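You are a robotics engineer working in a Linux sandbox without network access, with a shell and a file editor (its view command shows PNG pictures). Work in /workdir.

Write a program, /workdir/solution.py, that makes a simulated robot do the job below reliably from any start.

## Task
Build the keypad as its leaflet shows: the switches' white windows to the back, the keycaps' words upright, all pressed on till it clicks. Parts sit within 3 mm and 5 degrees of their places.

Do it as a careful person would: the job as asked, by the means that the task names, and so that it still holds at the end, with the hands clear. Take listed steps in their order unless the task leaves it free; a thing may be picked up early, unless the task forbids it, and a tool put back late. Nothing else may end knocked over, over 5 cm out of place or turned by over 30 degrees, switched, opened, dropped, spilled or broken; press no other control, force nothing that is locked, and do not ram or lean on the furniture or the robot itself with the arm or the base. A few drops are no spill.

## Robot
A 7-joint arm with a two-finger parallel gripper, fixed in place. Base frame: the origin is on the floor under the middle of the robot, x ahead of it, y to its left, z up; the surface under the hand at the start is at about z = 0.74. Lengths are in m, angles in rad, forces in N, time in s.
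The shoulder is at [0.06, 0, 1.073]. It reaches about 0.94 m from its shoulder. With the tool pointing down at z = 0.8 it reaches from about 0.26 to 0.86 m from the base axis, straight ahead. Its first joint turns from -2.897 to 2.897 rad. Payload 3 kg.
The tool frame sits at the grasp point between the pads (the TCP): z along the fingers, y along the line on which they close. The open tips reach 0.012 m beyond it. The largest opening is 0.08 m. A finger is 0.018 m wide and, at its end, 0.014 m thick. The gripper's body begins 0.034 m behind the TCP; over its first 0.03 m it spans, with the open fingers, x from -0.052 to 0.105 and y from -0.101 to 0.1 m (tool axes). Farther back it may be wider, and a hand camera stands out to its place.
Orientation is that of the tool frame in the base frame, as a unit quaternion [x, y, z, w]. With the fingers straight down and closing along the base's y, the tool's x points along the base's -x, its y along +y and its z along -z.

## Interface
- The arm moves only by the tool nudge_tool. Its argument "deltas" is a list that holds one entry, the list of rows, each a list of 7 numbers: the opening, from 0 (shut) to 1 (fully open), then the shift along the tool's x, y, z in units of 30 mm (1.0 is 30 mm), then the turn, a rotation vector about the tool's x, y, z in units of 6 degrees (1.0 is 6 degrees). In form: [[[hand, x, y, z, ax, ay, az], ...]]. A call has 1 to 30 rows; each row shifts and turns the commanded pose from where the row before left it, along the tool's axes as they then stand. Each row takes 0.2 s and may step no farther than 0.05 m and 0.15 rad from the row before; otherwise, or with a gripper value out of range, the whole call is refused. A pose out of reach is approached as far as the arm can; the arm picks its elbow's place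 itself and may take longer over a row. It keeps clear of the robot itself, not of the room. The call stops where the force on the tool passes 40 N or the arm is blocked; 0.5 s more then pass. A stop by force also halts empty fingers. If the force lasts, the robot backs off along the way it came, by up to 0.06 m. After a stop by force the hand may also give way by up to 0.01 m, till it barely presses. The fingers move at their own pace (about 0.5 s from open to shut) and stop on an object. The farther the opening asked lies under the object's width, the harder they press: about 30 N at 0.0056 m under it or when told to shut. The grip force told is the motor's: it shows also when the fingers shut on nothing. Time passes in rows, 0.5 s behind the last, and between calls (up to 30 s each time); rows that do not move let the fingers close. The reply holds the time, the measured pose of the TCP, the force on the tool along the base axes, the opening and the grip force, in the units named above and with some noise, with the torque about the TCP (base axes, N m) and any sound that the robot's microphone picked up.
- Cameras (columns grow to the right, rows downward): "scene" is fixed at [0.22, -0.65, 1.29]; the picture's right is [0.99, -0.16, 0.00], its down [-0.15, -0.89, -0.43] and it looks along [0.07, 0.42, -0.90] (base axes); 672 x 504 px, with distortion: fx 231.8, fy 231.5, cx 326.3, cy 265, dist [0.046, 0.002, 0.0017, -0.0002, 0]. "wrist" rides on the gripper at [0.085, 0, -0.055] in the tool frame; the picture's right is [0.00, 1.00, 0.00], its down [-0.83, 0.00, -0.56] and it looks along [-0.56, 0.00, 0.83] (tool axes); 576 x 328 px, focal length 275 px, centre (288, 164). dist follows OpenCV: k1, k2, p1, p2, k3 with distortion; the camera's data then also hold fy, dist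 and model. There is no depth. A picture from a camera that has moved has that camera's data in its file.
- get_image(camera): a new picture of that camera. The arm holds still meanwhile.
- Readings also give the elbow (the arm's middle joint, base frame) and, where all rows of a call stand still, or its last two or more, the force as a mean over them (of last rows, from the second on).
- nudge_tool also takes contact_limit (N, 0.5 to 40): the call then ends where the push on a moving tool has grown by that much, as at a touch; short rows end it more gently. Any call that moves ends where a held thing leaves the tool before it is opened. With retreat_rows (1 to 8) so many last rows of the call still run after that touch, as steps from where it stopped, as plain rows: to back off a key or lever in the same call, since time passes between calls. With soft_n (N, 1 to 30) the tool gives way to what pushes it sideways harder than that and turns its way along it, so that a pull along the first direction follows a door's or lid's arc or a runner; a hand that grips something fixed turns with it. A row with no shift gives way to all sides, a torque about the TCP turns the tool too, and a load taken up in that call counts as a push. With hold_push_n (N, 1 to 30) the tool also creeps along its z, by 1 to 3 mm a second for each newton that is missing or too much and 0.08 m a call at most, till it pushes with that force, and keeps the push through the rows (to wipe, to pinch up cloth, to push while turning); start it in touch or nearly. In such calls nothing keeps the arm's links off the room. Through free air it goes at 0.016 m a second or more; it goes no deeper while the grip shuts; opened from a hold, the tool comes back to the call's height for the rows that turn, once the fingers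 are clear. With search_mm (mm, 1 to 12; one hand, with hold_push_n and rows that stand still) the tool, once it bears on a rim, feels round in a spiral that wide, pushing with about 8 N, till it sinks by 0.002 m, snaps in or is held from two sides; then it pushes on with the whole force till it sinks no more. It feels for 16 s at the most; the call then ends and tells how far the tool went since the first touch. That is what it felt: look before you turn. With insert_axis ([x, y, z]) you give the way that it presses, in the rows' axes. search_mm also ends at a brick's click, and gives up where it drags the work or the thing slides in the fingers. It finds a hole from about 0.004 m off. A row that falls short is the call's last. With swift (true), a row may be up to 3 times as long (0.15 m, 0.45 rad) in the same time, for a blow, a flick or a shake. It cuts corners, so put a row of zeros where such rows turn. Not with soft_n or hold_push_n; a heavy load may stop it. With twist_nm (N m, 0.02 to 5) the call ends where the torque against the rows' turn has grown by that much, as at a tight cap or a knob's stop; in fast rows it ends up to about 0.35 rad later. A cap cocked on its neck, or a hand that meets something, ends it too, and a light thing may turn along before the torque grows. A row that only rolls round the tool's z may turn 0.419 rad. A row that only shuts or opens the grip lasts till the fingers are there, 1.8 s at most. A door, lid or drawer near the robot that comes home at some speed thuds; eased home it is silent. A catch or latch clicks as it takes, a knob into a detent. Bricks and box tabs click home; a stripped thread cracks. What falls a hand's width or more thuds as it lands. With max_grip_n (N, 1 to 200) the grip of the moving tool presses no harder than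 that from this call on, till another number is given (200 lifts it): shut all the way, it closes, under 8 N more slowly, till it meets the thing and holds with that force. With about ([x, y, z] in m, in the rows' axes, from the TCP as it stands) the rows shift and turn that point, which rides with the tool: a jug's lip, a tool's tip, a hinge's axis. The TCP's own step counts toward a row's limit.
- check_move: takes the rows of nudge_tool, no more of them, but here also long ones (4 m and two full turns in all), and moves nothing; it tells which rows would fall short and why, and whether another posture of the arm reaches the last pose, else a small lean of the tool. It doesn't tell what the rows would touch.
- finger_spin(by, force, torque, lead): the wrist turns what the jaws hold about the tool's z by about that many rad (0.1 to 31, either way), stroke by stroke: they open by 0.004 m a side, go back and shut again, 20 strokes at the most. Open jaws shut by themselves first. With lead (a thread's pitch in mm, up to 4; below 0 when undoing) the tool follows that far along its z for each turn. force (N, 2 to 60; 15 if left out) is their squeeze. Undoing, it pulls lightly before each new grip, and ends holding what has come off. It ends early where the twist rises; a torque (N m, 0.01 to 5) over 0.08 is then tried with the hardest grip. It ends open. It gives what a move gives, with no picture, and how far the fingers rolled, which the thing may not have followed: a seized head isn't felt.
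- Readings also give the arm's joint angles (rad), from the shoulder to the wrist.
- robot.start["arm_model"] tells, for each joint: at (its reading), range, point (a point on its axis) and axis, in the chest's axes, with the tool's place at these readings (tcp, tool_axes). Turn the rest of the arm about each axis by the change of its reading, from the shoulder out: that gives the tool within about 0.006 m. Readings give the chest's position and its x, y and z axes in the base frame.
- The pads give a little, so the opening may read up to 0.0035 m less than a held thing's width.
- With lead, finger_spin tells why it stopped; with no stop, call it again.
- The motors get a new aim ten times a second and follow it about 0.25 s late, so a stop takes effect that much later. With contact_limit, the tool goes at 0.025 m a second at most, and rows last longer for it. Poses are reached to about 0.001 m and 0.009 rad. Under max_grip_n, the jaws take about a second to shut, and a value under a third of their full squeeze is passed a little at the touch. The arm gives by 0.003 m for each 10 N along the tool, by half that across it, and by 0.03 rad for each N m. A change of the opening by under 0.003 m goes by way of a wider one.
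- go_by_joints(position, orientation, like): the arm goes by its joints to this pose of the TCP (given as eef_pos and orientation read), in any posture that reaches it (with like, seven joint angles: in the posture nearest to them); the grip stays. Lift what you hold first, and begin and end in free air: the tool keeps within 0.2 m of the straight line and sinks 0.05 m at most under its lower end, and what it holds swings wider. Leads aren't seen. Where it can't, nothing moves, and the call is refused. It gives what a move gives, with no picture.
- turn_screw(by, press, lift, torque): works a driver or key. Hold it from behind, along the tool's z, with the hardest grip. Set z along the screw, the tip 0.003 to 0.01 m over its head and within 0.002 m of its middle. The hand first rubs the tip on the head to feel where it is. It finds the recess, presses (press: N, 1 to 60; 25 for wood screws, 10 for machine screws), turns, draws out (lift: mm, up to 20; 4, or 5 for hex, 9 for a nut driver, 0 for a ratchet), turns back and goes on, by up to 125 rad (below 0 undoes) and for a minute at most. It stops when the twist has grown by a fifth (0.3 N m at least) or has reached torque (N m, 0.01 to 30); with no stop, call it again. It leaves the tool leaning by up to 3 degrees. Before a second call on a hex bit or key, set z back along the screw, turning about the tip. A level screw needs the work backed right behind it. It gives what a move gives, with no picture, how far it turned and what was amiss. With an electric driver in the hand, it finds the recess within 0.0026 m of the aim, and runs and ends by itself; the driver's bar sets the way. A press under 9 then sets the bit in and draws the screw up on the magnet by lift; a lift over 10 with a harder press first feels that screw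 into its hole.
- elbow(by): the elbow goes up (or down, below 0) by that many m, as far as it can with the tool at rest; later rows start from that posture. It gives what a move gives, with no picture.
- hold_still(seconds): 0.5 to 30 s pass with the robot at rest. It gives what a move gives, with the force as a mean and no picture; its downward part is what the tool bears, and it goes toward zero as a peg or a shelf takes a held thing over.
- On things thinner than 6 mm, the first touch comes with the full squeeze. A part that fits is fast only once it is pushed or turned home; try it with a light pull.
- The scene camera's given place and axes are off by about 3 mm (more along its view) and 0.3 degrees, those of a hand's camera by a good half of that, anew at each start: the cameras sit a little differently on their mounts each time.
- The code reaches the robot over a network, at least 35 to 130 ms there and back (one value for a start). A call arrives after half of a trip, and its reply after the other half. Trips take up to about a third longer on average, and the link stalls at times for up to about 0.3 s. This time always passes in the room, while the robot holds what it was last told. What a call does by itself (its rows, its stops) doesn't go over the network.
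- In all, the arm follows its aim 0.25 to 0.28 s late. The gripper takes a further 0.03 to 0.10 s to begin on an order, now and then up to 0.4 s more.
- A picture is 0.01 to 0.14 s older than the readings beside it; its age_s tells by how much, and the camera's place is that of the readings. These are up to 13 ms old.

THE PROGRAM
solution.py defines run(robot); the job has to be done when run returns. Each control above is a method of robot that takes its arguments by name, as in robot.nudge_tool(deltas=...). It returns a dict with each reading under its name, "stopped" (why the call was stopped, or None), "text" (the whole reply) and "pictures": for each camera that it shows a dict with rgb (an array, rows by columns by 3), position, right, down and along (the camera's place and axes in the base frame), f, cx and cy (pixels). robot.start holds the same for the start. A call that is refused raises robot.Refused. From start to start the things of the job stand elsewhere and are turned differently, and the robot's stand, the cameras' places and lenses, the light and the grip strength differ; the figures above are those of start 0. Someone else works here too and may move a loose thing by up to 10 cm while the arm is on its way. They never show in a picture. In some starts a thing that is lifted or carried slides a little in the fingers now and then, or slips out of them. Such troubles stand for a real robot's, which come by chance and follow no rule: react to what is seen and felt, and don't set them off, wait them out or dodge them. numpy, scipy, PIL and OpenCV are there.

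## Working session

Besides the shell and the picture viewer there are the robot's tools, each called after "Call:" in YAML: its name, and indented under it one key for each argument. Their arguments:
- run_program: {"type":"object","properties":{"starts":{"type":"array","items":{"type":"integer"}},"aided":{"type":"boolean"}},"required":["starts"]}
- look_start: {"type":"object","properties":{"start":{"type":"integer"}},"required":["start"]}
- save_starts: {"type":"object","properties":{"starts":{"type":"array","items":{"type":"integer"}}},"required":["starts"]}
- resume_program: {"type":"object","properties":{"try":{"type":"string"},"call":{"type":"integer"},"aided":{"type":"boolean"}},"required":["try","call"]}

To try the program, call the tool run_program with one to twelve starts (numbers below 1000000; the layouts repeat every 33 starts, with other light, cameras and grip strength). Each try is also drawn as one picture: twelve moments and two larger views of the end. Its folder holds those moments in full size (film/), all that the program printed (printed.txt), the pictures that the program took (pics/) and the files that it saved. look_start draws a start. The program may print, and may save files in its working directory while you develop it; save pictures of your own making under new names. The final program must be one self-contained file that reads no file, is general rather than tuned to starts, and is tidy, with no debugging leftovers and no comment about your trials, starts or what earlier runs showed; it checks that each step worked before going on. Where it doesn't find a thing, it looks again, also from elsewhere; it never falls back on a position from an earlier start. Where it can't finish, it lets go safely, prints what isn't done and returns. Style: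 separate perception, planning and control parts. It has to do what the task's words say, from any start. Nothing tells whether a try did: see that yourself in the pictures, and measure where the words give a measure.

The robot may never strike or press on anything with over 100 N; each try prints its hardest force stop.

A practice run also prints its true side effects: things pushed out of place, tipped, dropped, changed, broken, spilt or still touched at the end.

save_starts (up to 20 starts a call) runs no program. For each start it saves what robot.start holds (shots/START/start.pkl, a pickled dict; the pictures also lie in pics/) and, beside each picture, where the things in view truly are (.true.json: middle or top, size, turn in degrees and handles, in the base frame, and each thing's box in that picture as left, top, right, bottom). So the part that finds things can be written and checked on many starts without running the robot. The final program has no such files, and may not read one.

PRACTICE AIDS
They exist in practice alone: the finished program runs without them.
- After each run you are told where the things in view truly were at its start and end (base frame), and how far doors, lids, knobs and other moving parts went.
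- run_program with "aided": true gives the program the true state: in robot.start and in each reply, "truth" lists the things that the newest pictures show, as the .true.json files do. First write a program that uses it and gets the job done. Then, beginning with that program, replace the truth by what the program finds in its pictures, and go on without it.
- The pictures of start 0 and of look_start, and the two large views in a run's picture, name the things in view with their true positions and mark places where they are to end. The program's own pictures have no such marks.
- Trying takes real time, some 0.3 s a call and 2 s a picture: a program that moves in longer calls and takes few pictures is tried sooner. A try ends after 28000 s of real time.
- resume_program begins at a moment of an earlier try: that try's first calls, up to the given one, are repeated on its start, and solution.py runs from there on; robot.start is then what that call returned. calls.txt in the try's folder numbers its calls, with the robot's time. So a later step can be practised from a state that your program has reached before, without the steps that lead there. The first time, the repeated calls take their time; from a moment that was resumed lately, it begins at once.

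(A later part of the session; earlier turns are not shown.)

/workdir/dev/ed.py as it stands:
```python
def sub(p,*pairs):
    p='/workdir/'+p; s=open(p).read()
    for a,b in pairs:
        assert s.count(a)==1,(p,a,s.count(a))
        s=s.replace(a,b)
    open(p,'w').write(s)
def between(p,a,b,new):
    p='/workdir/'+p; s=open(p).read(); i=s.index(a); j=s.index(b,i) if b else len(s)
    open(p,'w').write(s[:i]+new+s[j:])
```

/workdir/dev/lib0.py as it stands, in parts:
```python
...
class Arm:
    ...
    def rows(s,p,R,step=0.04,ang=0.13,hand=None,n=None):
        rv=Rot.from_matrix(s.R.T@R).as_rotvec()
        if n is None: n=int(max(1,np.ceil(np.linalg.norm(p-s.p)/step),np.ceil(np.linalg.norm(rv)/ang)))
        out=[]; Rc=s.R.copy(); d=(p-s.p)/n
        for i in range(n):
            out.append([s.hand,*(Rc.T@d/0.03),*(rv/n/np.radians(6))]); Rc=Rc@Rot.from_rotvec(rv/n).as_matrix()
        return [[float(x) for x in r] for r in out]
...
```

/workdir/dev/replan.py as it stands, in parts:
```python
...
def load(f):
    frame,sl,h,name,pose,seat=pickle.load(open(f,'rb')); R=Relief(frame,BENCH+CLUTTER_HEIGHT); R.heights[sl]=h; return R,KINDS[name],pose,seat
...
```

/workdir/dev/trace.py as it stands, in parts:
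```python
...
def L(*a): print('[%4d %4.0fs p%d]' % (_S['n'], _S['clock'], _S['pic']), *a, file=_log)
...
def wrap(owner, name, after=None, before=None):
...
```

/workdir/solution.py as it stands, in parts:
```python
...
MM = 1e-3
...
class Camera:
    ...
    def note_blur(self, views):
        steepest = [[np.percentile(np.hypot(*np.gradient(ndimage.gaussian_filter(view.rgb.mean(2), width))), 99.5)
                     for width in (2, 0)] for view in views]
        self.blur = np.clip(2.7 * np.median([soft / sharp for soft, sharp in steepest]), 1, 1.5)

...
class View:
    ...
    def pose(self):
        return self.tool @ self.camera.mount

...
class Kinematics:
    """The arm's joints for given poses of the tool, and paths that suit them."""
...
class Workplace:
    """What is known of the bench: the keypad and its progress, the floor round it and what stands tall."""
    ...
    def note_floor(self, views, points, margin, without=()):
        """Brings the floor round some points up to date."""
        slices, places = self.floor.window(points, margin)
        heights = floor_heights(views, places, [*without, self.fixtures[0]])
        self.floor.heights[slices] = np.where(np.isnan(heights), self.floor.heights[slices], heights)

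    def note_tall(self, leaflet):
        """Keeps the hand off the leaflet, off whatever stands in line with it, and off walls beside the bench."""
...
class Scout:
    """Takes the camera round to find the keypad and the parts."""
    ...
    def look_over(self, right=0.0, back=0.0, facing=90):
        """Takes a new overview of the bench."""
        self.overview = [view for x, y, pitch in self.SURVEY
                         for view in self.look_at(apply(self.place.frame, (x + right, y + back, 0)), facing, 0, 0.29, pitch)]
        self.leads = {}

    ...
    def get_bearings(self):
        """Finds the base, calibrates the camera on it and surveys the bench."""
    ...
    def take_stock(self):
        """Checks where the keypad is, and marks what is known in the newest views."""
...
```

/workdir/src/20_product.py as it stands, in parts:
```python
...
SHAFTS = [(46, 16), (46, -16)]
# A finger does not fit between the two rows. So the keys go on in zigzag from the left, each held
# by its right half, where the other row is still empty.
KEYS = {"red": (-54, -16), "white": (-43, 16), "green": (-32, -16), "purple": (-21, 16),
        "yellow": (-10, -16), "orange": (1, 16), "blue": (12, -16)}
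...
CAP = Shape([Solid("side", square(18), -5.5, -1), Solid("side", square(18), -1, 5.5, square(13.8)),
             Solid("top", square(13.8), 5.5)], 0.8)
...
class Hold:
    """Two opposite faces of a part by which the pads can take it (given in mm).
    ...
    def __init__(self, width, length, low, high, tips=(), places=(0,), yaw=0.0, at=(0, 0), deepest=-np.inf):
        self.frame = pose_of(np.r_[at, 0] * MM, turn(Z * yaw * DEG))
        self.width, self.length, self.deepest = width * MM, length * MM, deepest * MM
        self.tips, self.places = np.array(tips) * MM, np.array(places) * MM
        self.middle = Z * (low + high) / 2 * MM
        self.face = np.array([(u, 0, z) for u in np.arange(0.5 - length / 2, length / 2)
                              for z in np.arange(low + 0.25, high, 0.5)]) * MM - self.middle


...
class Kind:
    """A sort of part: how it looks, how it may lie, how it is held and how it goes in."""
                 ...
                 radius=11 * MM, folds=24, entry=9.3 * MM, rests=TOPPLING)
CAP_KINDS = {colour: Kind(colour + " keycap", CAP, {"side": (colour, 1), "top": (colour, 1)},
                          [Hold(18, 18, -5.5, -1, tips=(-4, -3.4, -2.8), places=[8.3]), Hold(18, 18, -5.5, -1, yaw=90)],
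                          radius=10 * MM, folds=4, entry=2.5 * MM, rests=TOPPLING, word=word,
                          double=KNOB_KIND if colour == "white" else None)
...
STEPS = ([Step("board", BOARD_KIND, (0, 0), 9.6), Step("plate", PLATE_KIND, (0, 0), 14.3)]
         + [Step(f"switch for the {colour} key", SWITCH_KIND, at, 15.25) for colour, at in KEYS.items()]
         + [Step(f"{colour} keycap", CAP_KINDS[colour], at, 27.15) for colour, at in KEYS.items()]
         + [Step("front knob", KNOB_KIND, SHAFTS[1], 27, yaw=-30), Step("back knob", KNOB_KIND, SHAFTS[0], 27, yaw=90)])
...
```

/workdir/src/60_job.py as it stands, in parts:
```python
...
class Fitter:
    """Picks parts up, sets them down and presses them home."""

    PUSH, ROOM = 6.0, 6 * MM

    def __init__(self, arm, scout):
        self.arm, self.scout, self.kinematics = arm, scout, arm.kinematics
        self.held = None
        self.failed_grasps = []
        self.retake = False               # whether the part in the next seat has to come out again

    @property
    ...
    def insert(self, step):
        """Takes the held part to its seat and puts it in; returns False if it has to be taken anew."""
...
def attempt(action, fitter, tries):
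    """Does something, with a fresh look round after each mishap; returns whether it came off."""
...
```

View /tmp/a.png

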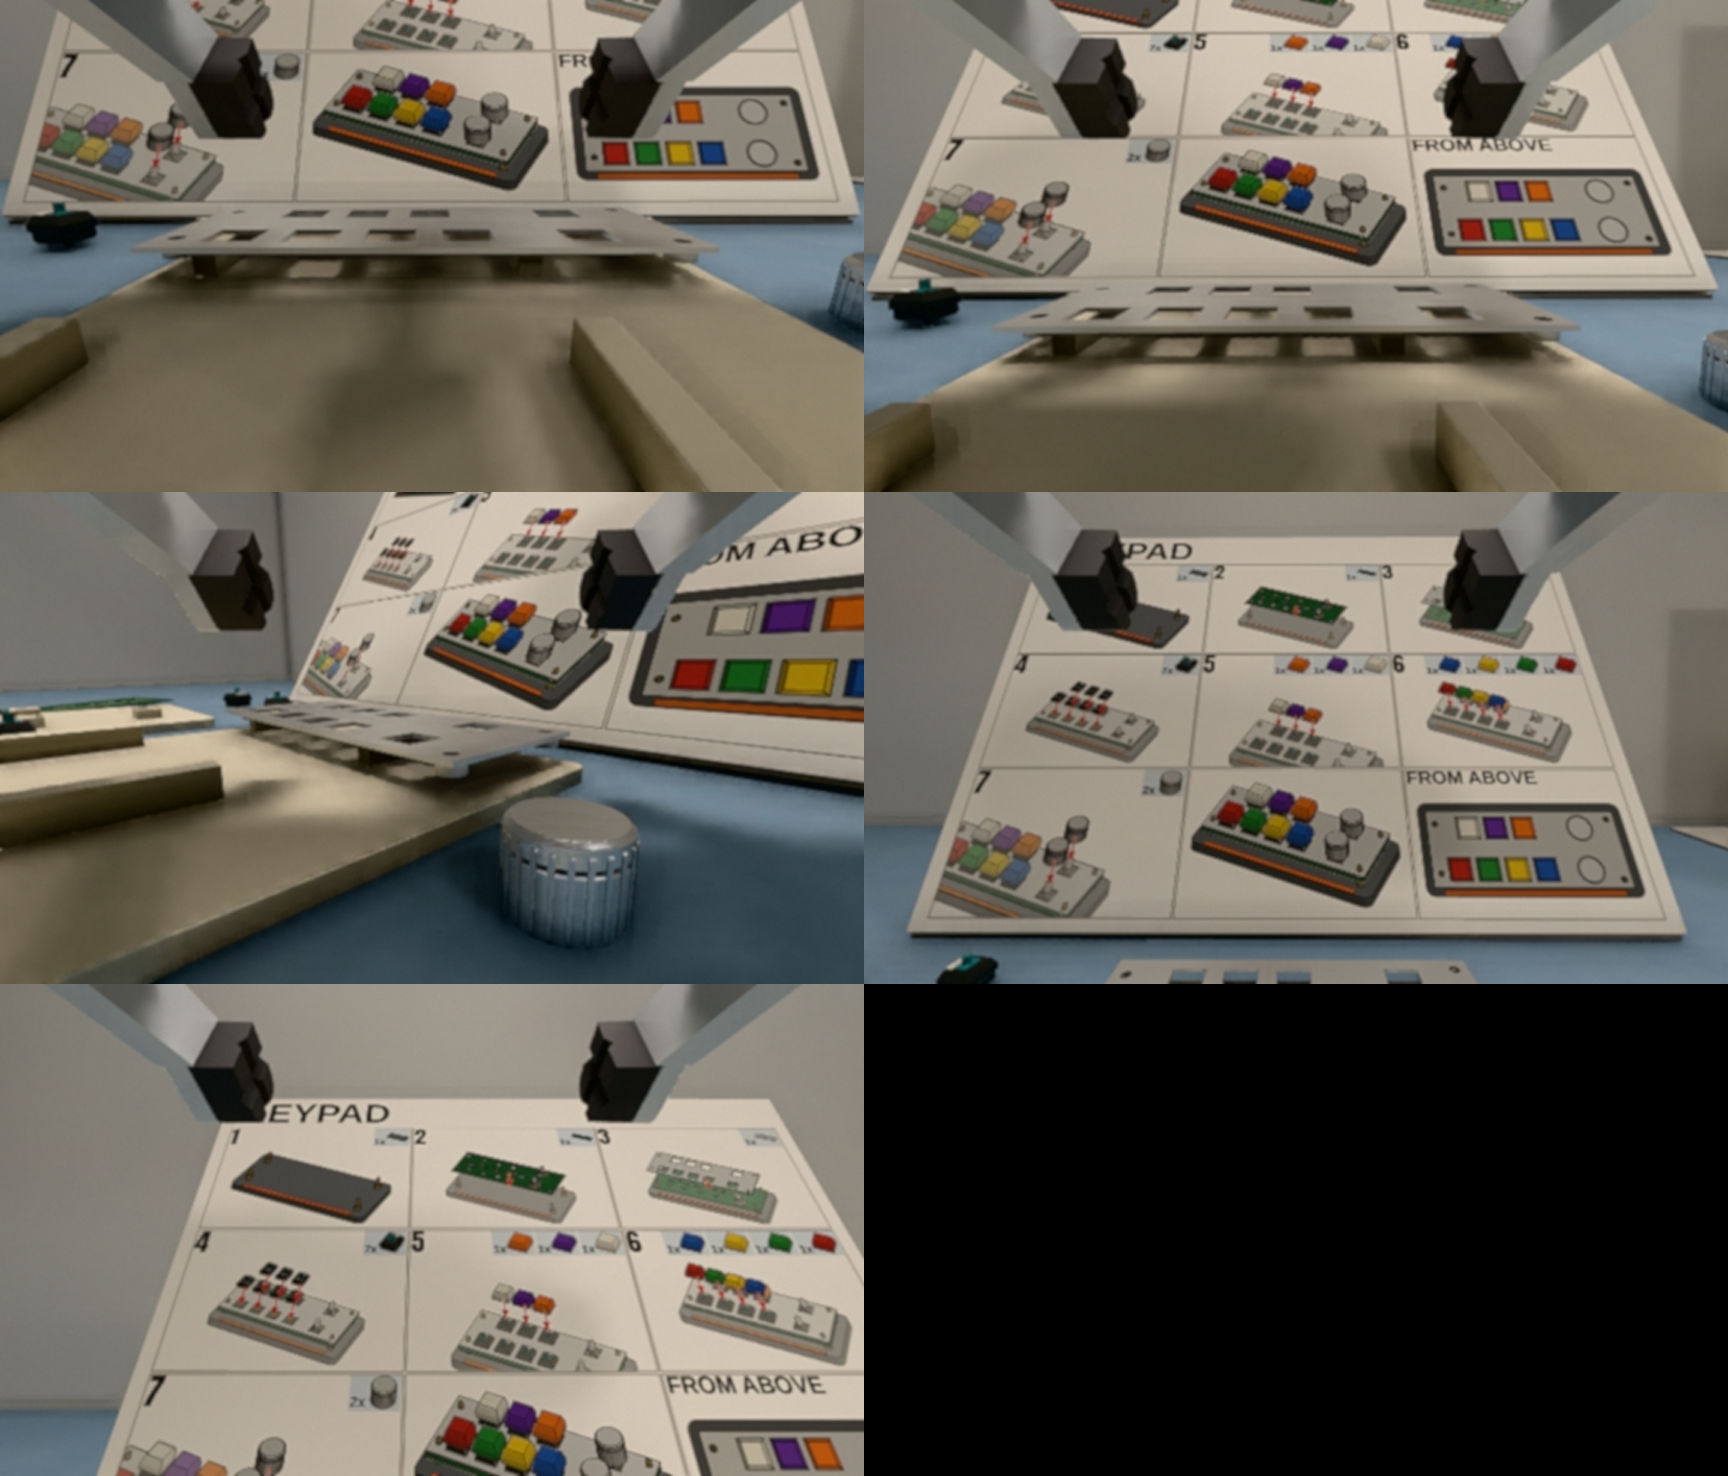

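```bash
cd /workdir && cp -r src bak/src_053 && cat > dev/resume.py <<'E'
"""python dev/resume.py RUN DONE [extra.py] -> solution.py that goes on from a moment of RUN with DONE steps done."""
import sys, glob, pickle, numpy as np
run, done = sys.argv[1], int(sys.argv[2])
st = pickle.load(open(f'/workdir/runs/{run}/state.pkl', 'rb'))
shot = pickle.load(open(f'/workdir/shots/{int(run.split("start")[1]) % 33}/start.pkl', 'rb'))
plain = lambda v: {k: plain(x) for k, x in v.items()} if isinstance(v, dict) else np.asarray(v).tolist() if isinstance(v, (np.ndarray, list, tuple)) else v
D = plain({k: st[k] for k in ('mount', 'grey', 'keypad', 'leaflet')}); D['cream'] = float(st['cream']); D['model'] = plain(shot['arm_model'])
src = ''.join(open(f).read() for f in sorted(glob.glob('/workdir/src/*.py')))
src += f'''
_D = {D!r}
_kin0 = Kinematics.__init__
Kinematics.__init__ = lambda s, start: _kin0(s, dict(start, arm_model=_D['model']))
def _bearings(self):
    c = self.arm.camera; c.mount, c.grey, c.cream = np.array(_D['mount']), np.array(_D['grey']), _D['cream']
    place = self.place = Workplace(np.array(_D['keypad'])); place.done = {done}
    self.look_over(); c.note_blur(self.overview)
    place.note_floor(self.overview, place.bounds, 0); place.note_tall(np.array(_D['leaflet']))
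    self.take_stock(); self.tidy = self.latest
Scout.get_bearings = _bearings
def assemble(fitter):
    fitter.scout.get_bearings()
    for index, step in list(enumerate(STEPS))[{done}:_STOP]:
        if not attempt(partial(fitter.mount, step), fitter, _TRIES):
            return [step.name for step in STEPS[index:]]
    return []
_STOP, _TRIES = None, 4
'''
src += open('/workdir/dev/trace.py').read()
for f in sys.argv[3:]: src += '\n' + open(f).read()
open('/workdir/solution.py', 'w').write(src)
E
python - <<'E'
import sys; sys.path.insert(0,'dev')
from ed import *
sub('src/20_product.py',
('''# A finger does not fit between the two rows. So the keys go on in zigzag from the left, each held
# by its right half, where the other row is still empty.
KEYS = {''','''# A finger hardly fits between the two rows. So the switches go in in zigzag from the left, each held
# by its right half, where the other row is still empty.
KEYS = {'''),
('''for z in np.arange(low + 0.25, high, 0.5)]) * MM - self.middle''','''for z in np.arange(low + 0.25, high, 0.5)]).reshape(-1, 3) * MM - self.middle'''),
('''CAP_KINDS = {colour: Kind(colour + " keycap", CAP, {"side": (colour, 1), "top": (colour, 1)},
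                          [Hold(18, 18, -5.5, -1, tips=(-4, -3.4, -2.8), places=[8.3]), Hold(18, 18, -5.5, -1, yaw=90)],
''','''# Once the back row is on, there is room for a finger only high up between the keycaps' sloping sides.
BACK_ROW_HOLDS = [Hold(18, 18, -5.5, -1, tips=(-4, -3.4, -2.8)), Hold(18, 18, -5.5, -1, yaw=90)]
FRONT_ROW_HOLDS = [Hold(16, 16, 2, 2, tips=[2]), Hold(18, 18, -5.5, -1), Hold(18, 18, -5.5, -1, yaw=90)]
CAP_KINDS = {colour: Kind(colour + " keycap", CAP, {"side": (colour, 1), "top": (colour, 1)},
                          BACK_ROW_HOLDS if KEYS[colour][1] > 0 else FRONT_ROW_HOLDS,
'''),
('''CAP_KINDS[colour], at, 27.15) for colour, at in KEYS.items()]''','''CAP_KINDS[colour], KEYS[colour], 27.15)
            for colour in ("orange", "purple", "white", "blue", "yellow", "green", "red")]'''))
sub('src/60_job.py',('PUSH, ROOM = 6.0, 6 * MM','PUSH, ROOM = 6.0, 3.5 * MM'))
E
grep -n "STEP" runs/053_start77/log.txt | cut -c1-80 | sed -n 9,13p; grep -B12 "STEP red keycap" runs/053_start77/log.txt | cut -c1-200
cat > /tmp/x.py <<'E'
_STOP = 16
def _w(s, *a): L('   width', s.arm.width * 1e3)
wrap(Fitter, 'check_grip', before=_w)
wrap(Fitter, 'let_go', lambda r, s: L('   after let go', s.arm.width * 1e3, s.arm.force))
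def _so(r, s, *a, **k): L('   set_opening', np.round(s.width * 1e3, 1), s.force, np.round(s.pose[:3, 3] * 1e3, 1))
wrap(Arm, 'set_opening', _so)
E
python dev/resume.py 053_start77 9 /tmp/x.py && python -c "import solution"
```

```text
164:[ 402  730s p87] STEP switch for the blue key real 649
180:[ 439  797s p93] STEP red keycap real 699
197:[ 469  850s p99] STEP white keycap real 744
217:[ 511  933s p109] STEP green keycap real 824
233:[ 541  991s p115] STEP purple keycap real 868
[ 409  752s p90]   share 0.65
[ 409  752s p90]   fit pick [88, 89, 90] score 0.69 moved [-0.02  0.03 -0.1  -0.    0.    0.4 ]
[ 416  762s p90]   picked w 14.7 off [0.24 0.   0.34]
[ 419  770s p91]   fit follow_keypad [91] score 0.48 moved [ 0.3   0.3   0.    0.   -0.   -0.13]
[ 419  770s p91]   fit regard_held [91] score 0.50 moved [-0.22  0.13 -0.   -0.01  0.    0.01]
[ 430  784s p91]   creep 0.3,0.6,5.0(0,-0,-0.2) 0.7,-0.3,3.9(0,-0,0.1) 0.7,-0.2,3.1(-0,0,-0.2) 0.8,-0.3,1.6(-0,0,0.5)
[ 431  785s p91]    HEARD snap [0.5442, -0.2752, 0.7799]
[ 433  788s p91]   creep 0.8,0.2,0.2(-0,1,0.2) 0.9,0.2,0.2(-0,-1,2.5) 0.8,0.2,0.2(1,-1,4.5)
[ 433  788s p91]   let go [ 544.2 -275.2  779.9] yaw 89.9 tilt 179.7 F [-0.83 -1.41  4.53]
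[ 439  797s p93]   fit follow_keypad [92, 93] score 0.62 moved [-0.22 -0.2   0.   -0.    0.    0.1 ]
[ 439  797s p93]   fit fit_at_seat [92, 93] score 0.68 moved [ 0.32  0.14 -0.11 -0.41 -0.98 -0.52]
[ 439  797s p93]   seated switch for the blue key 0.1 ov 0.78 kp [ 559.9 -254.2  752. ] yaw -90.2 tilt 0.0
[ 439  797s p93] STEP red keycap real 699
```

Call:
resume_program:
  try: "053_start77"
  call: 439

```text
start 77: the program ran to its end; ended at 1371 s after 296 calls; force stops 0; side effects: none; picture: runs/056_start77/film.png
truly, at the start (base frame, m): keypad board middle [0.68, 0.048, 0.751], turned -159.0 degrees; switch plate middle [0.759, -0.254, 0.754], turned -90.0 degrees; key switch middle [0.788, -0.111, 0.749], turned -9.0 degrees; red keycap middle [0.562, -0.46, 0.751], turned -74.0 degrees; key switch middle [0.466, -0.244, 0.749], turned 131.0 degrees; green keycap middle [0.397, -0.349, 0.745], turned 15.0 degrees; key switch middle [0.385, -0.215, 0.749], turned 93.0 degrees; yellow keycap middle [0.35, -0.312, 0.745], turned 169.0 degrees; key switch middle [0.655, -0.142, 0.749], turned -2.0 degrees; blue keycap middle [0.751, -0.5, 0.745], turned -63.0 degrees; key switch middle [0.784, -0.047, 0.749], turned -164.0 degrees; white keycap middle [0.657, -0.48, 0.751], turned -69.0 degrees; key switch middle [0.599, -0.148, 0.749], turned -172.0 degrees; purple keycap middle [0.713, -0.478, 0.745], turned 9.0 degrees; key switch middle [0.474, -0.184, 0.749], turned 38.0 degrees; orange keycap middle [0.683, -0.521, 0.751], turned 104.0 degrees
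truly, at the end (base frame, m): keypad board middle [0.56, -0.254, 0.769], turned -90.0 degrees; switch plate middle [0.56, -0.254, 0.764], turned -90.0 degrees; key switch middle [0.544, -0.2, 0.768], turned -91.0 degrees; red keycap middle [0.562, -0.46, 0.751], turned -74.0 degrees; key switch middle [0.544, -0.266, 0.768], turned -89.0 degrees; green keycap middle [0.397, -0.349, 0.745], turned 15.0 degrees; key switch middle [0.544, -0.244, 0.768], turned -90.0 degrees; key switch middle [0.544, -0.222, 0.768], turned -90.0 degrees; blue keycap middle [0.354, -0.433, 0.745], turned -94.0 degrees; white keycap middle [0.576, -0.212, 0.779], turned -90.0 degrees; purple keycap middle [0.576, -0.233, 0.779], turned -90.0 degrees; orange keycap middle [0.576, -0.255, 0.779], turned -90.0 degrees; knurled knob middle [0.491, -0.318, 0.748], turned -48.0 degrees; knurled knob middle [0.719, -0.364, 0.748], turned 91.0 degrees; copper heat sink middle [0.55, -0.584, 0.756], turned -90.0 degrees; keycap board middle [0.602, -0.451, 0.743], turned -88.0 degrees
Trouble: the fingers do not hold the blue keycap as they should.
Trouble: the fingers do not hold the blue keycap as they should.
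Trouble: the fingers do not hold the blue keycap as they should.
Trouble: the fingers do not hold the blue keycap as they should.
Not done: blue keycap, yellow keycap, green keycap, red keycap, front knob, back knob
```

```bash
cd /workdir && d=$(ls -d runs/* | tail -1); echo $d; grep -vE "fit (pick|follow|fit_at)|share" $d/log.txt | cut -c1-230 | tail -110
```

```text
runs/056_start77
[  82  956s p21]   let go [ 350.1 -431.3  754.8] yaw 89.7 tilt 174.0 F [ 0.1 -0.2  0.3]
[  83  957s p21]    set_opening 20.7 [-0.14  0.12 -0.25] [ 350.1 -431.2  754.9]
[  84  959s p21]    after let go 20.7 [-0.3 -0.1 -0.9]
[  88  965s p23]   seen purple keycap [22, 23] [ 349.8 -432.4  745.5] yaw -89.8 tilt 0.0 edge 0.66 ov 0.91 word 0.91 belief 1.91
[  88  965s p23]   grasp MOUNTS hold 0 r 0.520 twist -34 lean 0 pitch 0 askew 0 open 7.0 tip [ 0. -4.]
[  96  982s p24]    set_opening 17.6 [ 0.08 -0.04  0.08] [ 349.3 -432.   754.2]
[  96  982s p24]    width 17.6
[  97  984s p24]    width 17.6
[  97  984s p24]   picked w 17.6 off [-0.42  0.    0.11]
[  98  988s p24]    width 17.6
[  99  988s p25]   fit regard_held [25] score 0.46 moved [ 0.44  0.36 -0.   -0.01  0.01 -0.  ]
[ 100  990s p25]    width 17.6
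[ 105  996s p25]    width 17.6
[ 110 1002s p25]    HEARD snap [0.576, -0.2326, 0.7884]
[ 110 1002s p25]   creep 0.5,-0.4,2.7(-1,1,0.3) 0.5,-0.5,2.8(-0,1,0.0) 0.5,0.0,2.0(-0,1,0.8) 0.5,-0.2,1.7(-1,2,1.7) 0.3,0.4,0.8(-1,2,0.3)
[ 111 1003s p25]   creep 0.3,0.5,0.7(-2,-0,3.3)
[ 111 1003s p25]   let go [ 576.1 -232.6  788.3] yaw 89.8 tilt 179.8 F [-0.07  2.38  3.32]
[ 112 1005s p25]    set_opening 20.6 [ 0.26 -0.05  0.21] [ 576.  -232.7  788.2]
[ 113 1006s p25]    after let go 20.6 [-0.2  0.6 -0.2]
[ 117 1013s p27]   seated purple keycap 0.4 ov 0.97 kp [ 559.8 -253.7  752. ] yaw -90.2 tilt 0.0
[ 117 1013s p27] STEP white keycap real 485
[ 121 1023s p29]   seen white keycap [28, 29] [ 490.4 -318.7  752.1] yaw 123.3 tilt 82.3 edge 0.43 ov 0.88 word 0.00 belief -0.96
[ 121 1023s p29]   nothing at [ 491.56 -315.71  756.  ]
[ 125 1036s p31]   seen white keycap [30, 31] [ 717.5 -363.   754.2] yaw 41.8 tilt 123.4 edge 0.47 ov 0.81 word 0.00 belief -1.05
[ 125 1036s p31]   nothing at [ 717.46 -362.22  756.  ]
[ 129 1051s p33]   seen white keycap [32, 33] [ 657.2 -478.9  751.1] yaw -69.1 tilt 0.0 edge 0.53 ov 0.47 word 0.94 belief 1.42
[ 129 1051s p33]   grasp MOUNTS hold 0 r 0.765 twist -30 lean 0 pitch 0 askew 0 open 7.0 tip [ 0. -4.]
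[ 136 1066s p34]    set_opening 17.3 [-0.1   0.03  0.13] [ 657.5 -478.6  758.8]
[ 136 1066s p34]    width 17.3
[ 137 1067s p34]    width 17.3
[ 137 1067s p34]   picked w 17.3 off [-0.18  0.   -0.45]
[ 138 1070s p34]    width 17.3
[ 139 1070s p35]   fit regard_held [35] score 0.79 moved [1.34 0.13 0.   0.   0.02 0.01]
[ 140 1073s p35]    width 17.3
[ 148 1082s p35]    width 17.3
[ 151 1085s p35]    HEARD snap [0.5752, -0.2106, 0.7878]
[ 151 1085s p35]   creep 0.0,-0.6,3.3(0,-0,0.1) -0.5,-0.2,1.8(1,1,0.9) 0.2,-0.2,0.8(1,2,1.3)
[ 154 1089s p35]   creep 0.3,0.1,0.5(1,1,2.7) 0.4,-0.1,-0.4(-0,3,2.6) 0.2,0.0,-0.4(2,1,3.0)
[ 154 1089s p35]   let go [ 575.4 -210.6  786.6] yaw 89.9 tilt 179.5 F [ 1.12 -1.85  3.01]
[ 155 1090s p35]    set_opening 21.0 [ 1.04 -0.44  1.07] [ 575.  -210.3  785. ]
[ 156 1092s p35]    after let go 21.0 [0.1 0.3 0.3]
[ 160 1098s p37]   seated white keycap 0.7 ov 0.78 kp [ 559.5 -253.9  752. ] yaw -90.2 tilt 0.0
[ 160 1098s p37] STEP blue keycap real 547
[ 164 1115s p39]   seen blue keycap [38, 39] [ 751.  -499.3  745.7] yaw -63.6 tilt 0.0 edge 0.58 ov 0.97 word 0.87 belief 1.67
[ 164 1115s p39]   grasp rest 0 hold 1 r 0.853 twist -28 lean 24 pitch 24 askew 0 open 7.0 tip [ 5.48 -0.81]
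[ 169 1127s p40]    set_opening 17.3 [ 0.05  0.09 -0.06] [ 751.6 -499.7  755.9]
[ 169 1127s p40]    width 17.3
[ 170 1128s p40]    width 17.3
[ 170 1128s p40]   picked w 17.3 off [ 0.1   0.   -0.38]
[ 172 1135s p40]   let go [ 349.5 -448.4  756.7] yaw 105.1 tilt 156.0 F [ 0.5  0.  -0.4]
[ 173 1136s p40]    set_opening 20.8 [-0.18  0.1  -0.01] [ 349.3 -448.4  756.5]
[ 174 1138s p40]    after let go 20.8 [ 1.  -0.6 -0.2]
[ 178 1144s p42]   seen blue keycap [41, 42] [ 349.2 -448.2  745.3] yaw -75.4 tilt 0.0 edge 0.64 ov 0.98 word 0.87 belief 1.94
[ 178 1144s p42]   grasp MOUNTS hold 0 r 0.533 twist -18 lean 0 pitch 0 askew 0 open 7.0 tip [0. 2.]
[ 186 1161s p43]    stopped stopped in row 1: the held thing left the tool; the commanded pose is now the measured one [0.3494, -0.4491, 0.7631] [-0.4, -0.4, 0.5]
[ 186 1161s p43]    set_opening 0.0 [-0.34 -0.23  3.37] [ 349.4 -449.1  763.1]
[ 186 1161s p43]    width 0.0
[ 186 1161s p43] MISHAP the fingers do not hold the blue keycap as they should [0.3494, -0.4491, 0.7631] w 0.0 q [-1.119, 0.546, 0.103, 2.238, -0.152, 0.363, 0.422]
[ 187 1162s p43]   let go [ 349.5 -449.2  763.1] yaw 104.8 tilt 180.0 F [-0.07  0.14  0.38]
[ 188 1163s p43]    set_opening 4.2 [-0.11 -0.08  0.05] [ 349.5 -449.2  763.1]
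[ 189 1165s p43]    after let go 4.2 [-0.4  0.2 -0.2]
[ 207 1192s p51] survey [44, 45, 46, 47, 48, 49] keypad [ 559.5 -254.1  752. ] yaw -90.2 tilt 0.0 leaflet [  0.6 270.1   0. ] yaw 0.0 tilt 0.0
[ 207 1192s p51] STEP blue keycap real 605
[ 207 1192s p51]   INSEAT False
[ 211 1206s p53]   seen blue keycap [52, 53] [ 349.  -448.5  745.2] yaw -75.5 tilt 0.0 edge 0.64 ov 0.98 word 0.87 belief 1.97
[ 211 1206s p53]   grasp MOUNTS hold 0 r 0.533 twist -18 lean 0 pitch 0 askew 0 open 7.0 tip [0. 2.]
[ 219 1222s p54]    FORCE [0.3501, -0.4496, 0.7632] [-0.3, 2.7, 12.0]
[ 219 1222s p54]    set_opening 4.1 [-0.46  0.35  5.36] [ 350.1 -449.6  763.2]
[ 219 1222s p54]    width 4.1000000000000005
[ 219 1222s p54] MISHAP the fingers do not hold the blue keycap as they should [0.3501, -0.4496, 0.7632] w 0.0041 q [-0.604, 0.586, -0.34, 2.215, 0.483, 0.408, -0.021]
[ 220 1223s p54]    stopped stopped in row 2: the held thing left the tool; the commanded pose is now the measured one [0.3501, -0.4489, 0.7633] [0.4, 0.0, 1.6]
[ 220 1223s p54]   let go [ 350.1 -448.9  763.3] yaw 104.5 tilt 179.8 F [-0.87  0.23  9.12]
[ 221 1224s p54]    set_opening 4.1 [-0.44 -0.09  0.55] [ 350.1 -448.9  763.3]
[ 222 1226s p54]    after let go 4.1000000000000005 [ 0.5  0.4 -0.4]
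[ 238 1250s p62] survey [55, 56, 57, 58, 59, 60] keypad [ 559.7 -253.9  752. ] yaw -90.2 tilt 0.0 leaflet [  0.6 270.1   0. ] yaw 0.0 tilt 0.0
[ 238 1250s p62] STEP blue keycap real 640
[ 238 1250s p62]   INSEAT False
[ 242 1263s p64]   seen blue keycap [63, 64] [ 347.8 -449.4  745.5] yaw -72.8 tilt 0.0 edge 0.64 ov 0.97 word 0.86 belief 1.93
[ 242 1263s p64]   grasp rest 0 hold 2 r 0.534 twist 75 lean 0 pitch 0 askew 0 open 7.0 tip [ 0.   -3.25]
[ 247 1278s p65]    set_opening 17.5 [-0.36 -0.01 -0.14] [ 347.5 -449.3  754.8]
[ 247 1278s p65]    width 17.5
[ 248 1280s p65]    width 17.5
[ 248 1280s p65]   picked w 17.5 off [-0.28  0.    0.21]
[ 250 1285s p65]    stopped stopped in row 9: the force on the tool changed by as much as was asked; the commanded pose now lies on the ro [0.3502, -0.433, 0.7549] [-0.1, 0.0, -0.4]
[ 251 1286s p65]    stopped stopped in row 4: the force on the tool changed by as much as was asked; the commanded pose now lies on the ro [0.3505, -0.433, 0.7549] [0.3, -1.4, 0.0]
[ 251 1286s p65]   let go [ 350.5 -433.   754.9] yaw 179.9 tilt 179.7 F [ 0.3 -1.4  0. ]
[ 252 1288s p65]    set_opening 21.2 [ 0.07 -0.02  0.08] [ 350.5 -433.   754.9]
[ 253 1289s p65]    after let go 21.2 [0.3 1.  0.1]
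[ 257 1296s p67]   seen blue keycap [66, 67] [ 350.2 -432.4  745.8] yaw -90.2 tilt 0.0 edge 0.64 ov 0.96 word 0.85 belief 1.97
[ 257 1296s p67]   grasp MOUNTS hold 0 r 0.521 twist -34 lean 0 pitch 0 askew 0 open 7.0 tip [0. 2.]
[ 264 1311s p68]    stopped stopped in row 1: the held thing left the tool; the commanded pose is now the measured one [0.3502, -0.4324, 0.7631] [-0.5, 0.7, 0.4]
[ 264 1311s p68]    set_opening 0.0 [-0.02  0.24  3.26] [ 350.2 -432.4  763.1]
[ 264 1311s p68]    width 0.0
[ 264 1311s p68] MISHAP the fingers do not hold the blue keycap as they should [0.3502, -0.4324, 0.7631] w 0.0 q [-0.539, 0.571, -0.372, 2.26, 0.541, 0.391, 0.211]
[ 265 1312s p68]   let go [ 350.2 -432.6  763.1] yaw 89.7 tilt 179.7 F [-0.03  0.11  0.54]
[ 266 1313s p68]    set_opening 4.1 [-0.06  0.04  0.43] [ 350.2 -432.6  763.2]
[ 267 1315s p68]    after let go 4.1000000000000005 [-0.5 -0.7  0.6]
[ 283 1340s p76] survey [69, 70, 71, 72, 73, 74] keypad [ 559.7 -253.9  752. ] yaw -90.2 tilt 0.0 leaflet [  0.6 270.1   0. ] yaw 0.0 tilt 0.0
[ 283 1340s p76] STEP blue keycap real 696
[ 283 1340s p76]   INSEAT False
[ 287 1353s p78]   seen blue keycap [77, 78] [ 352.3 -433.1  745.9] yaw -89.4 tilt 0.0 edge 0.69 ov 0.96 word 0.85 belief 2.02
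[ 287 1353s p78]   grasp MOUNTS hold 0 r 0.522 twist -33 lean 0 pitch 0 askew 0 open 7.0 tip [0. 2.]
[ 292 1366s p79]    stopped stopped in row 1: the held thing left the tool; the commanded pose is now the measured one [0.3522, -0.4331, 0.763] [-0.1, -0.2, 2.0]
[ 292 1366s p79]    set_opening 0.0 [-0.18 -0.02  3.27] [ 352.2 -433.1  763. ]
[ 292 1366s p79]    width 0.0
[ 292 1366s p79] MISHAP the fingers do not hold the blue keycap as they should [0.3522, -0.4331, 0.763] w 0.0 q [-0.504, 0.583, -0.405, 2.248, 0.583, 0.414, 0.171]
[ 293 1368s p79]   let go [ 352.2 -433.4  763. ] yaw 90.5 tilt 179.7 F [-0.12  0.22  0.22]
[ 294 1369s p79]    set_opening 4.1 [0.04 0.37 0.13] [ 352.2 -433.4  763.1]
[ 295 1370s p79]    after let go 4.1000000000000005 [0.8 0.5 0.1]
[ 296 1371s p79] END real 713
```

```bash
cd /workdir; ls; wc -l src/*; cat src/20_product.py
```

```text
bak
dev
joints.txt
log.txt
pics
runs
shots
solution.py
src
start0
    21 src/00_head.py
   173 src/10_geom.py
   176 src/20_product.py
   236 src/30_see.py
    49 src/31_find.py
   304 src/32_parts.py
    93 src/40_kin.py
   258 src/41_plan.py
    64 src/42_place.py
   126 src/50_arm.py
   207 src/55_scout.py
   265 src/60_job.py
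  1972 total

# ======================================================================================
# The product and the hand
# ======================================================================================

STUDS = [(-69, -19), (-69, 19), (69, -23), (69, 23)]
SHAFTS = [(46, 16), (46, -16)]
# A finger hardly fits between the two rows. So the switches go in in zigzag from the left, each held
# by its right half, where the other row is still empty.
KEYS = {"red": (-54, -16), "white": (-43, 16), "green": (-32, -16), "purple": (-21, 16),
        "yellow": (-10, -16), "orange": (1, 16), "blue": (12, -16)}

BENCH = 0.74
BASE_HEIGHT, TRAY_HEIGHT, RAIL_HEIGHT = 12 * MM, 6 * MM, 12 * MM
CLUTTER_HEIGHT, LOW_CLUTTER = 26 * MM, 10 * MM       # a safe guess and a bold one at the height of unknown things
BASE = Shape([Solid("base", rounded(162.5, 70.3, 5.7), 0), Solid("stripe", square(136, 4.1, (0, -33.1)), 0.2)]
             + [Solid("brass", circle(7, at, 12), 0, 8) for at in STUDS]
             + [Solid("stud", circle(4, at, 12), 8, 15.6) for at in STUDS]
             + [Solid("stud", circle(4, at, 12), 15.6, 19.5, circle(1.9, at, 12)) for at in STUDS], 1.5)
BOARD = Shape([Solid("green", square(150, 58), -1.6, 0), Solid("socket", square(7.5, 9, (-71, 0)), -4.8, -1.6)]
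              + [Solid("bare", circle(4.4, at, 12), 0) for at in STUDS]
              + [Solid("bare", circle(4.8, at, 12), 0) for at in KEYS.values()]
              + [Solid("gold", circle(2.2, np.add(at, pad), 8), 0)
                 for at in KEYS.values() for pad in ((-3.8, 3.8), (2.5, 5.0))]
              + [Solid("encoder", square(12, at=at), 0, 5.5) for at in SHAFTS]
              + [Solid("shaft", circle(6, at, 12), 5.5, 19) for at in SHAFTS], 1.5)
PLATE = Shape([Solid("steel", square(150, 58), 0), Solid("feet", square(130, 40), -5, -4)]
              + [Solid("hole", circle(4.4, at, 12), 0.02) for at in STUDS]
              + [Solid("hole", square(14, at=at), 0.02) for at in [*KEYS.values(), *SHAFTS]], 1.5)
BOARD_WEIGHT, PLATE_WEIGHT = 0.41, 0.28               # in N
SOCKET_END = np.array([-75, 0, -1.6]) * MM            # the board's edge under which its socket stands out
SWITCH = Shape([Solid("black", circle(3.8, count=8), -9.25, -5.95),
                Solid("black", square(13.7), -5.95, -0.95),
                Solid("black", square(15.6), -0.95, 1.55),
                Solid("black", square(15.6), 1.55, 5.5, square(12.1)),
                Solid("teal", square(7.2, 6.6), 5.5, 5.7),
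                Solid("teal", square(4, 1.3), 5.7, 9.25), Solid("teal", square(1.3, 4), 5.7, 9.25),
                Solid("white", square(8.1, 3.2, (0, 5)), 4.5, 5.65)], 0.8)
CAP = Shape([Solid("side", square(18), -5.5, -1), Solid("side", square(18), -1, 5.5, square(13.8)),
             Solid("top", square(13.8), 5.5)], 0.8)
KNOB = Shape([Solid("knurl", circle(20.2, count=24), -7.9, 7), Solid("end", circle(18, count=24), -8, -7.9),
              Solid("knurl", circle(20.2, count=24), 7, 8, circle(18, count=24)), Solid("end", circle(18, count=24), 8)], 0.8)
WORDS = dict(zip(KEYS, ("ERASE", "COPY", "WRITE", "TEST", "CHECK", "HALT", "EJECT")))
DARK_WORDS = ("COPY", "HALT", "CHECK")
WORD_LENGTH, CAP_TOP, KNOB_END = 11.3 * MM, 5.5 * MM, 8 * MM


class Hold:
    """Two opposite faces of a part by which the pads can take it (given in mm).

    The pads close along the y of its frame. With levels for the fingertips and places along its x,
    the best first, it serves to mount the part; without them, only to move or right it.
    """

    def __init__(self, width, length, low, high, tips=(), places=(0,), yaw=0.0, at=(0, 0), deepest=-np.inf):
        self.frame = pose_of(np.r_[at, 0] * MM, turn(Z * yaw * DEG))
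        self.width, self.length, self.deepest = width * MM, length * MM, deepest * MM
        self.tips, self.places = np.array(tips) * MM, np.array(places) * MM
        self.middle = Z * (low + high) / 2 * MM
        self.face = np.array([(u, 0, z) for u in np.arange(0.5 - length / 2, length / 2)
                              for z in np.arange(low + 0.25, high, 0.5)]).reshape(-1, 3) * MM - self.middle


@dataclass(eq=False)
class Kind:
    """A sort of part: how it looks, how it may lie, how it is held and how it goes in."""
    name: str
    shape: Shape
    looks: dict                       # its materials, each with the likeness that it shows and a weight
    holds: list
    radius: float
    folds: int                        # in how many turns about its z its outline is the same
    entry: float                      # how far above its seat it meets the rim, stud or shaft
    rests: dict                       # tilts in degrees at which it may be set down, and their costs
    word: str = ""
    double: "Kind" = None             # another part that can be mistaken for it

    @property
    def small(self):
        return self.radius < 0.02

    @cached_property
    def envelope(self):
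        """A shape that holds it however it is turned."""
        reach = 1.5 * self.radius / MM
        return Shape([Solid("air", circle(2 * reach), -reach, reach)], 20)

    @property
    def crown(self):
        """The point on which to press it."""
        return np.array([0 if self.small else 29 * MM, 0, self.shape.corners[:, 2].max() if self.small else 0])


BOARD_KIND = Kind("board", BOARD, {"green": ("green", 1), "encoder": ("not green", 2), "shaft": ("not green", 2)},
                  [Hold(58, 130, -1.6, 0, tips=(-3.2, -2.6, -2), places=(0, -12, 12, -24, 24, -36, 36))]
                  + [Hold(6, 3, 7, 19, yaw=yaw, at=at, deepest=6.5) for at in SHAFTS for yaw in range(0, 180, 30)],
                  radius=60 * MM, folds=2, entry=11.5 * MM, rests={0: 0})
PLATE_KIND = Kind("plate", PLATE, {"steel": ("steel", 1), "hole": ("not steel", 1)},
                  [Hold(58, 130, -2, 0, tips=(-3.2, -2.6, -2), places=(0, -12, 12, -24, 24, -36, 36))],
                  radius=60 * MM, folds=2, entry=9.5 * MM, rests={0: 0})
SWITCH_KIND = Kind("switch", SWITCH, {"black": ("black", 1), "teal": ("teal", 2), "white": ("window", 2)},
                   [Hold(15.6, 15, -1, 1.5, tips=[-0.2], places=[7.7]), Hold(15.6, 15, -1, 1.5, yaw=90)],
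                   radius=10 * MM, folds=4, entry=5 * MM, rests={0: 0, 33.5: 3, 42: 3.5, 78: 8, 90: 8.5, 118: 11})
TOPPLING = {0: 0, 12: 0.8, 24: 1.6, 36: 2.5, 42: 3, 90: 9, 108: 9.5, 120: 10.5}
KNOB_KIND = Kind("knob", KNOB, {"end": ("white", 1), "knurl": ("white", 1)},
                 [Hold(20.2, 3, -8, 7, tips=(3, 4), yaw=yaw) for yaw in range(0, 180, 30)],
                 radius=11 * MM, folds=24, entry=9.3 * MM, rests=TOPPLING)
# Once the back row is on, there is room for a finger only high up between the keycaps' sloping sides.
BACK_ROW_HOLDS = [Hold(18, 18, -5.5, -1, tips=(-4, -3.4, -2.8)), Hold(18, 18, -5.5, -1, yaw=90)]
FRONT_ROW_HOLDS = [Hold(16, 16, 2, 2, tips=[2]), Hold(18, 18, -5.5, -1), Hold(18, 18, -5.5, -1, yaw=90)]
CAP_KINDS = {colour: Kind(colour + " keycap", CAP, {"side": (colour, 1), "top": (colour, 1)},
                          BACK_ROW_HOLDS if KEYS[colour][1] > 0 else FRONT_ROW_HOLDS,
                          radius=10 * MM, folds=4, entry=2.5 * MM, rests=TOPPLING, word=word,
                          double=KNOB_KIND if colour == "white" else None)
             for colour, word in WORDS.items()}


class Step:
    """A part and its seat in the keypad's frame (given in mm)."""

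    def __init__(self, name, kind, at, height, yaw=0.0):
        self.name, self.kind = name, kind
        self.seat = pose_of(np.r_[at, height] * MM, turn(Z * yaw * DEG))


STEPS = ([Step("board", BOARD_KIND, (0, 0), 9.6), Step("plate", PLATE_KIND, (0, 0), 14.3)]
         + [Step(f"switch for the {colour} key", SWITCH_KIND, at, 15.25) for colour, at in KEYS.items()]
         + [Step(f"{colour} keycap", CAP_KINDS[colour], KEYS[colour], 27.15)
            for colour in ("orange", "purple", "white", "blue", "yellow", "green", "red")]
         + [Step("front knob", KNOB_KIND, SHAFTS[1], 27, yaw=-30), Step("back knob", KNOB_KIND, SHAFTS[0], 27, yaw=90)])
SEAT_PLAY = 1.9 * MM


@cache
def keypad_shape(count):
    """The keypad after so many steps."""
    return Shape(BASE.solids + [solid.moved(step.seat[:3, 3]) for step in STEPS[:count] for solid in step.kind.shape.solids
                                if count < 2 or solid.material not in ("bare", "gold", "socket", "feet")], 1.2)


LEAFLET = Shape([Solid("paper", square(420, 203, (0, 98.5)), 10, 265, square(420, 56, (0, 172)))], 6)
LEAFLET_SLOPE = np.tan(60 * DEG)

CAMERA_AXIS = unit(np.array([-0.5624, 0, 0.8269]))
GIVEN_MOUNT = pose_of((0.085, 0, -0.055), np.array([Y, np.cross(CAMERA_AXIS, Y), CAMERA_AXIS]).T)
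FULL_OPENING = 0.08


def finger_shape(opening):
    gap = opening / MM / 2
    return Shape([solid for side in (1, -1) for solid in (
        Solid("finger", square(18, 16, (0, side * (gap + 8))), -8, 9.5, square(18, 14.5, (0, side * (gap + 7.25)))),
        Solid("finger", square(21, 16, (0, side * (gap + 19))), -40, -7, square(18, 9, (0, side * (gap + 12)))))], 4)


def box_points(xs, ys, zs, spacing):
    """Points through a box that is given by its bounds in mm."""
    ranges = [np.linspace(low, high, int((high - low) / spacing) + 2) for low, high in (xs, ys, zs)]
    return np.stack(np.meshgrid(*ranges), -1).reshape(-1, 3) * MM


TIP, PAD_WIDTH, FINGER_THICKNESS = 12.3 * MM, 18 * MM, 14.3 * MM
HAND_POINTS = np.vstack([box_points((-50, 37), (-95, 95), (-32.1, -32), 12), box_points((-52, 40), (-102, 102), (-90, -47), 50),
                         box_points((62, 77), (-27, 27), (-34.1, -34), 12), box_points((92, 107), (-27, 27), (-53.1, -53), 12),
                         box_points((-65, 110), (-65, 65), (-130, -85), 70), box_points((-65, 65), (-65, 65), (-280, -180), 130)])


def hand_points(opening, shut=None):
    """Points of the hand that may touch things as the fingers go from one opening to another."""
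    inner, outer = (opening if shut is None else shut) / MM / 2, opening / MM / 2
    finger = np.vstack([box_points((-9, 9), (inner, outer + FINGER_THICKNESS / MM), (TIP / MM, TIP / MM), 3),
                        box_points((-9, 9), (outer, outer + 16), (-8, 5), 9), box_points((-10, 10), (outer + 8, outer + 26), (-22, -22), 11)])
    return np.unique(np.vstack([HAND_POINTS, finger, finger * (1, -1, 1)]), axis=0)


REST_POINTS = np.unique(hand_points(0) * (1, 0, 1), axis=0)
```

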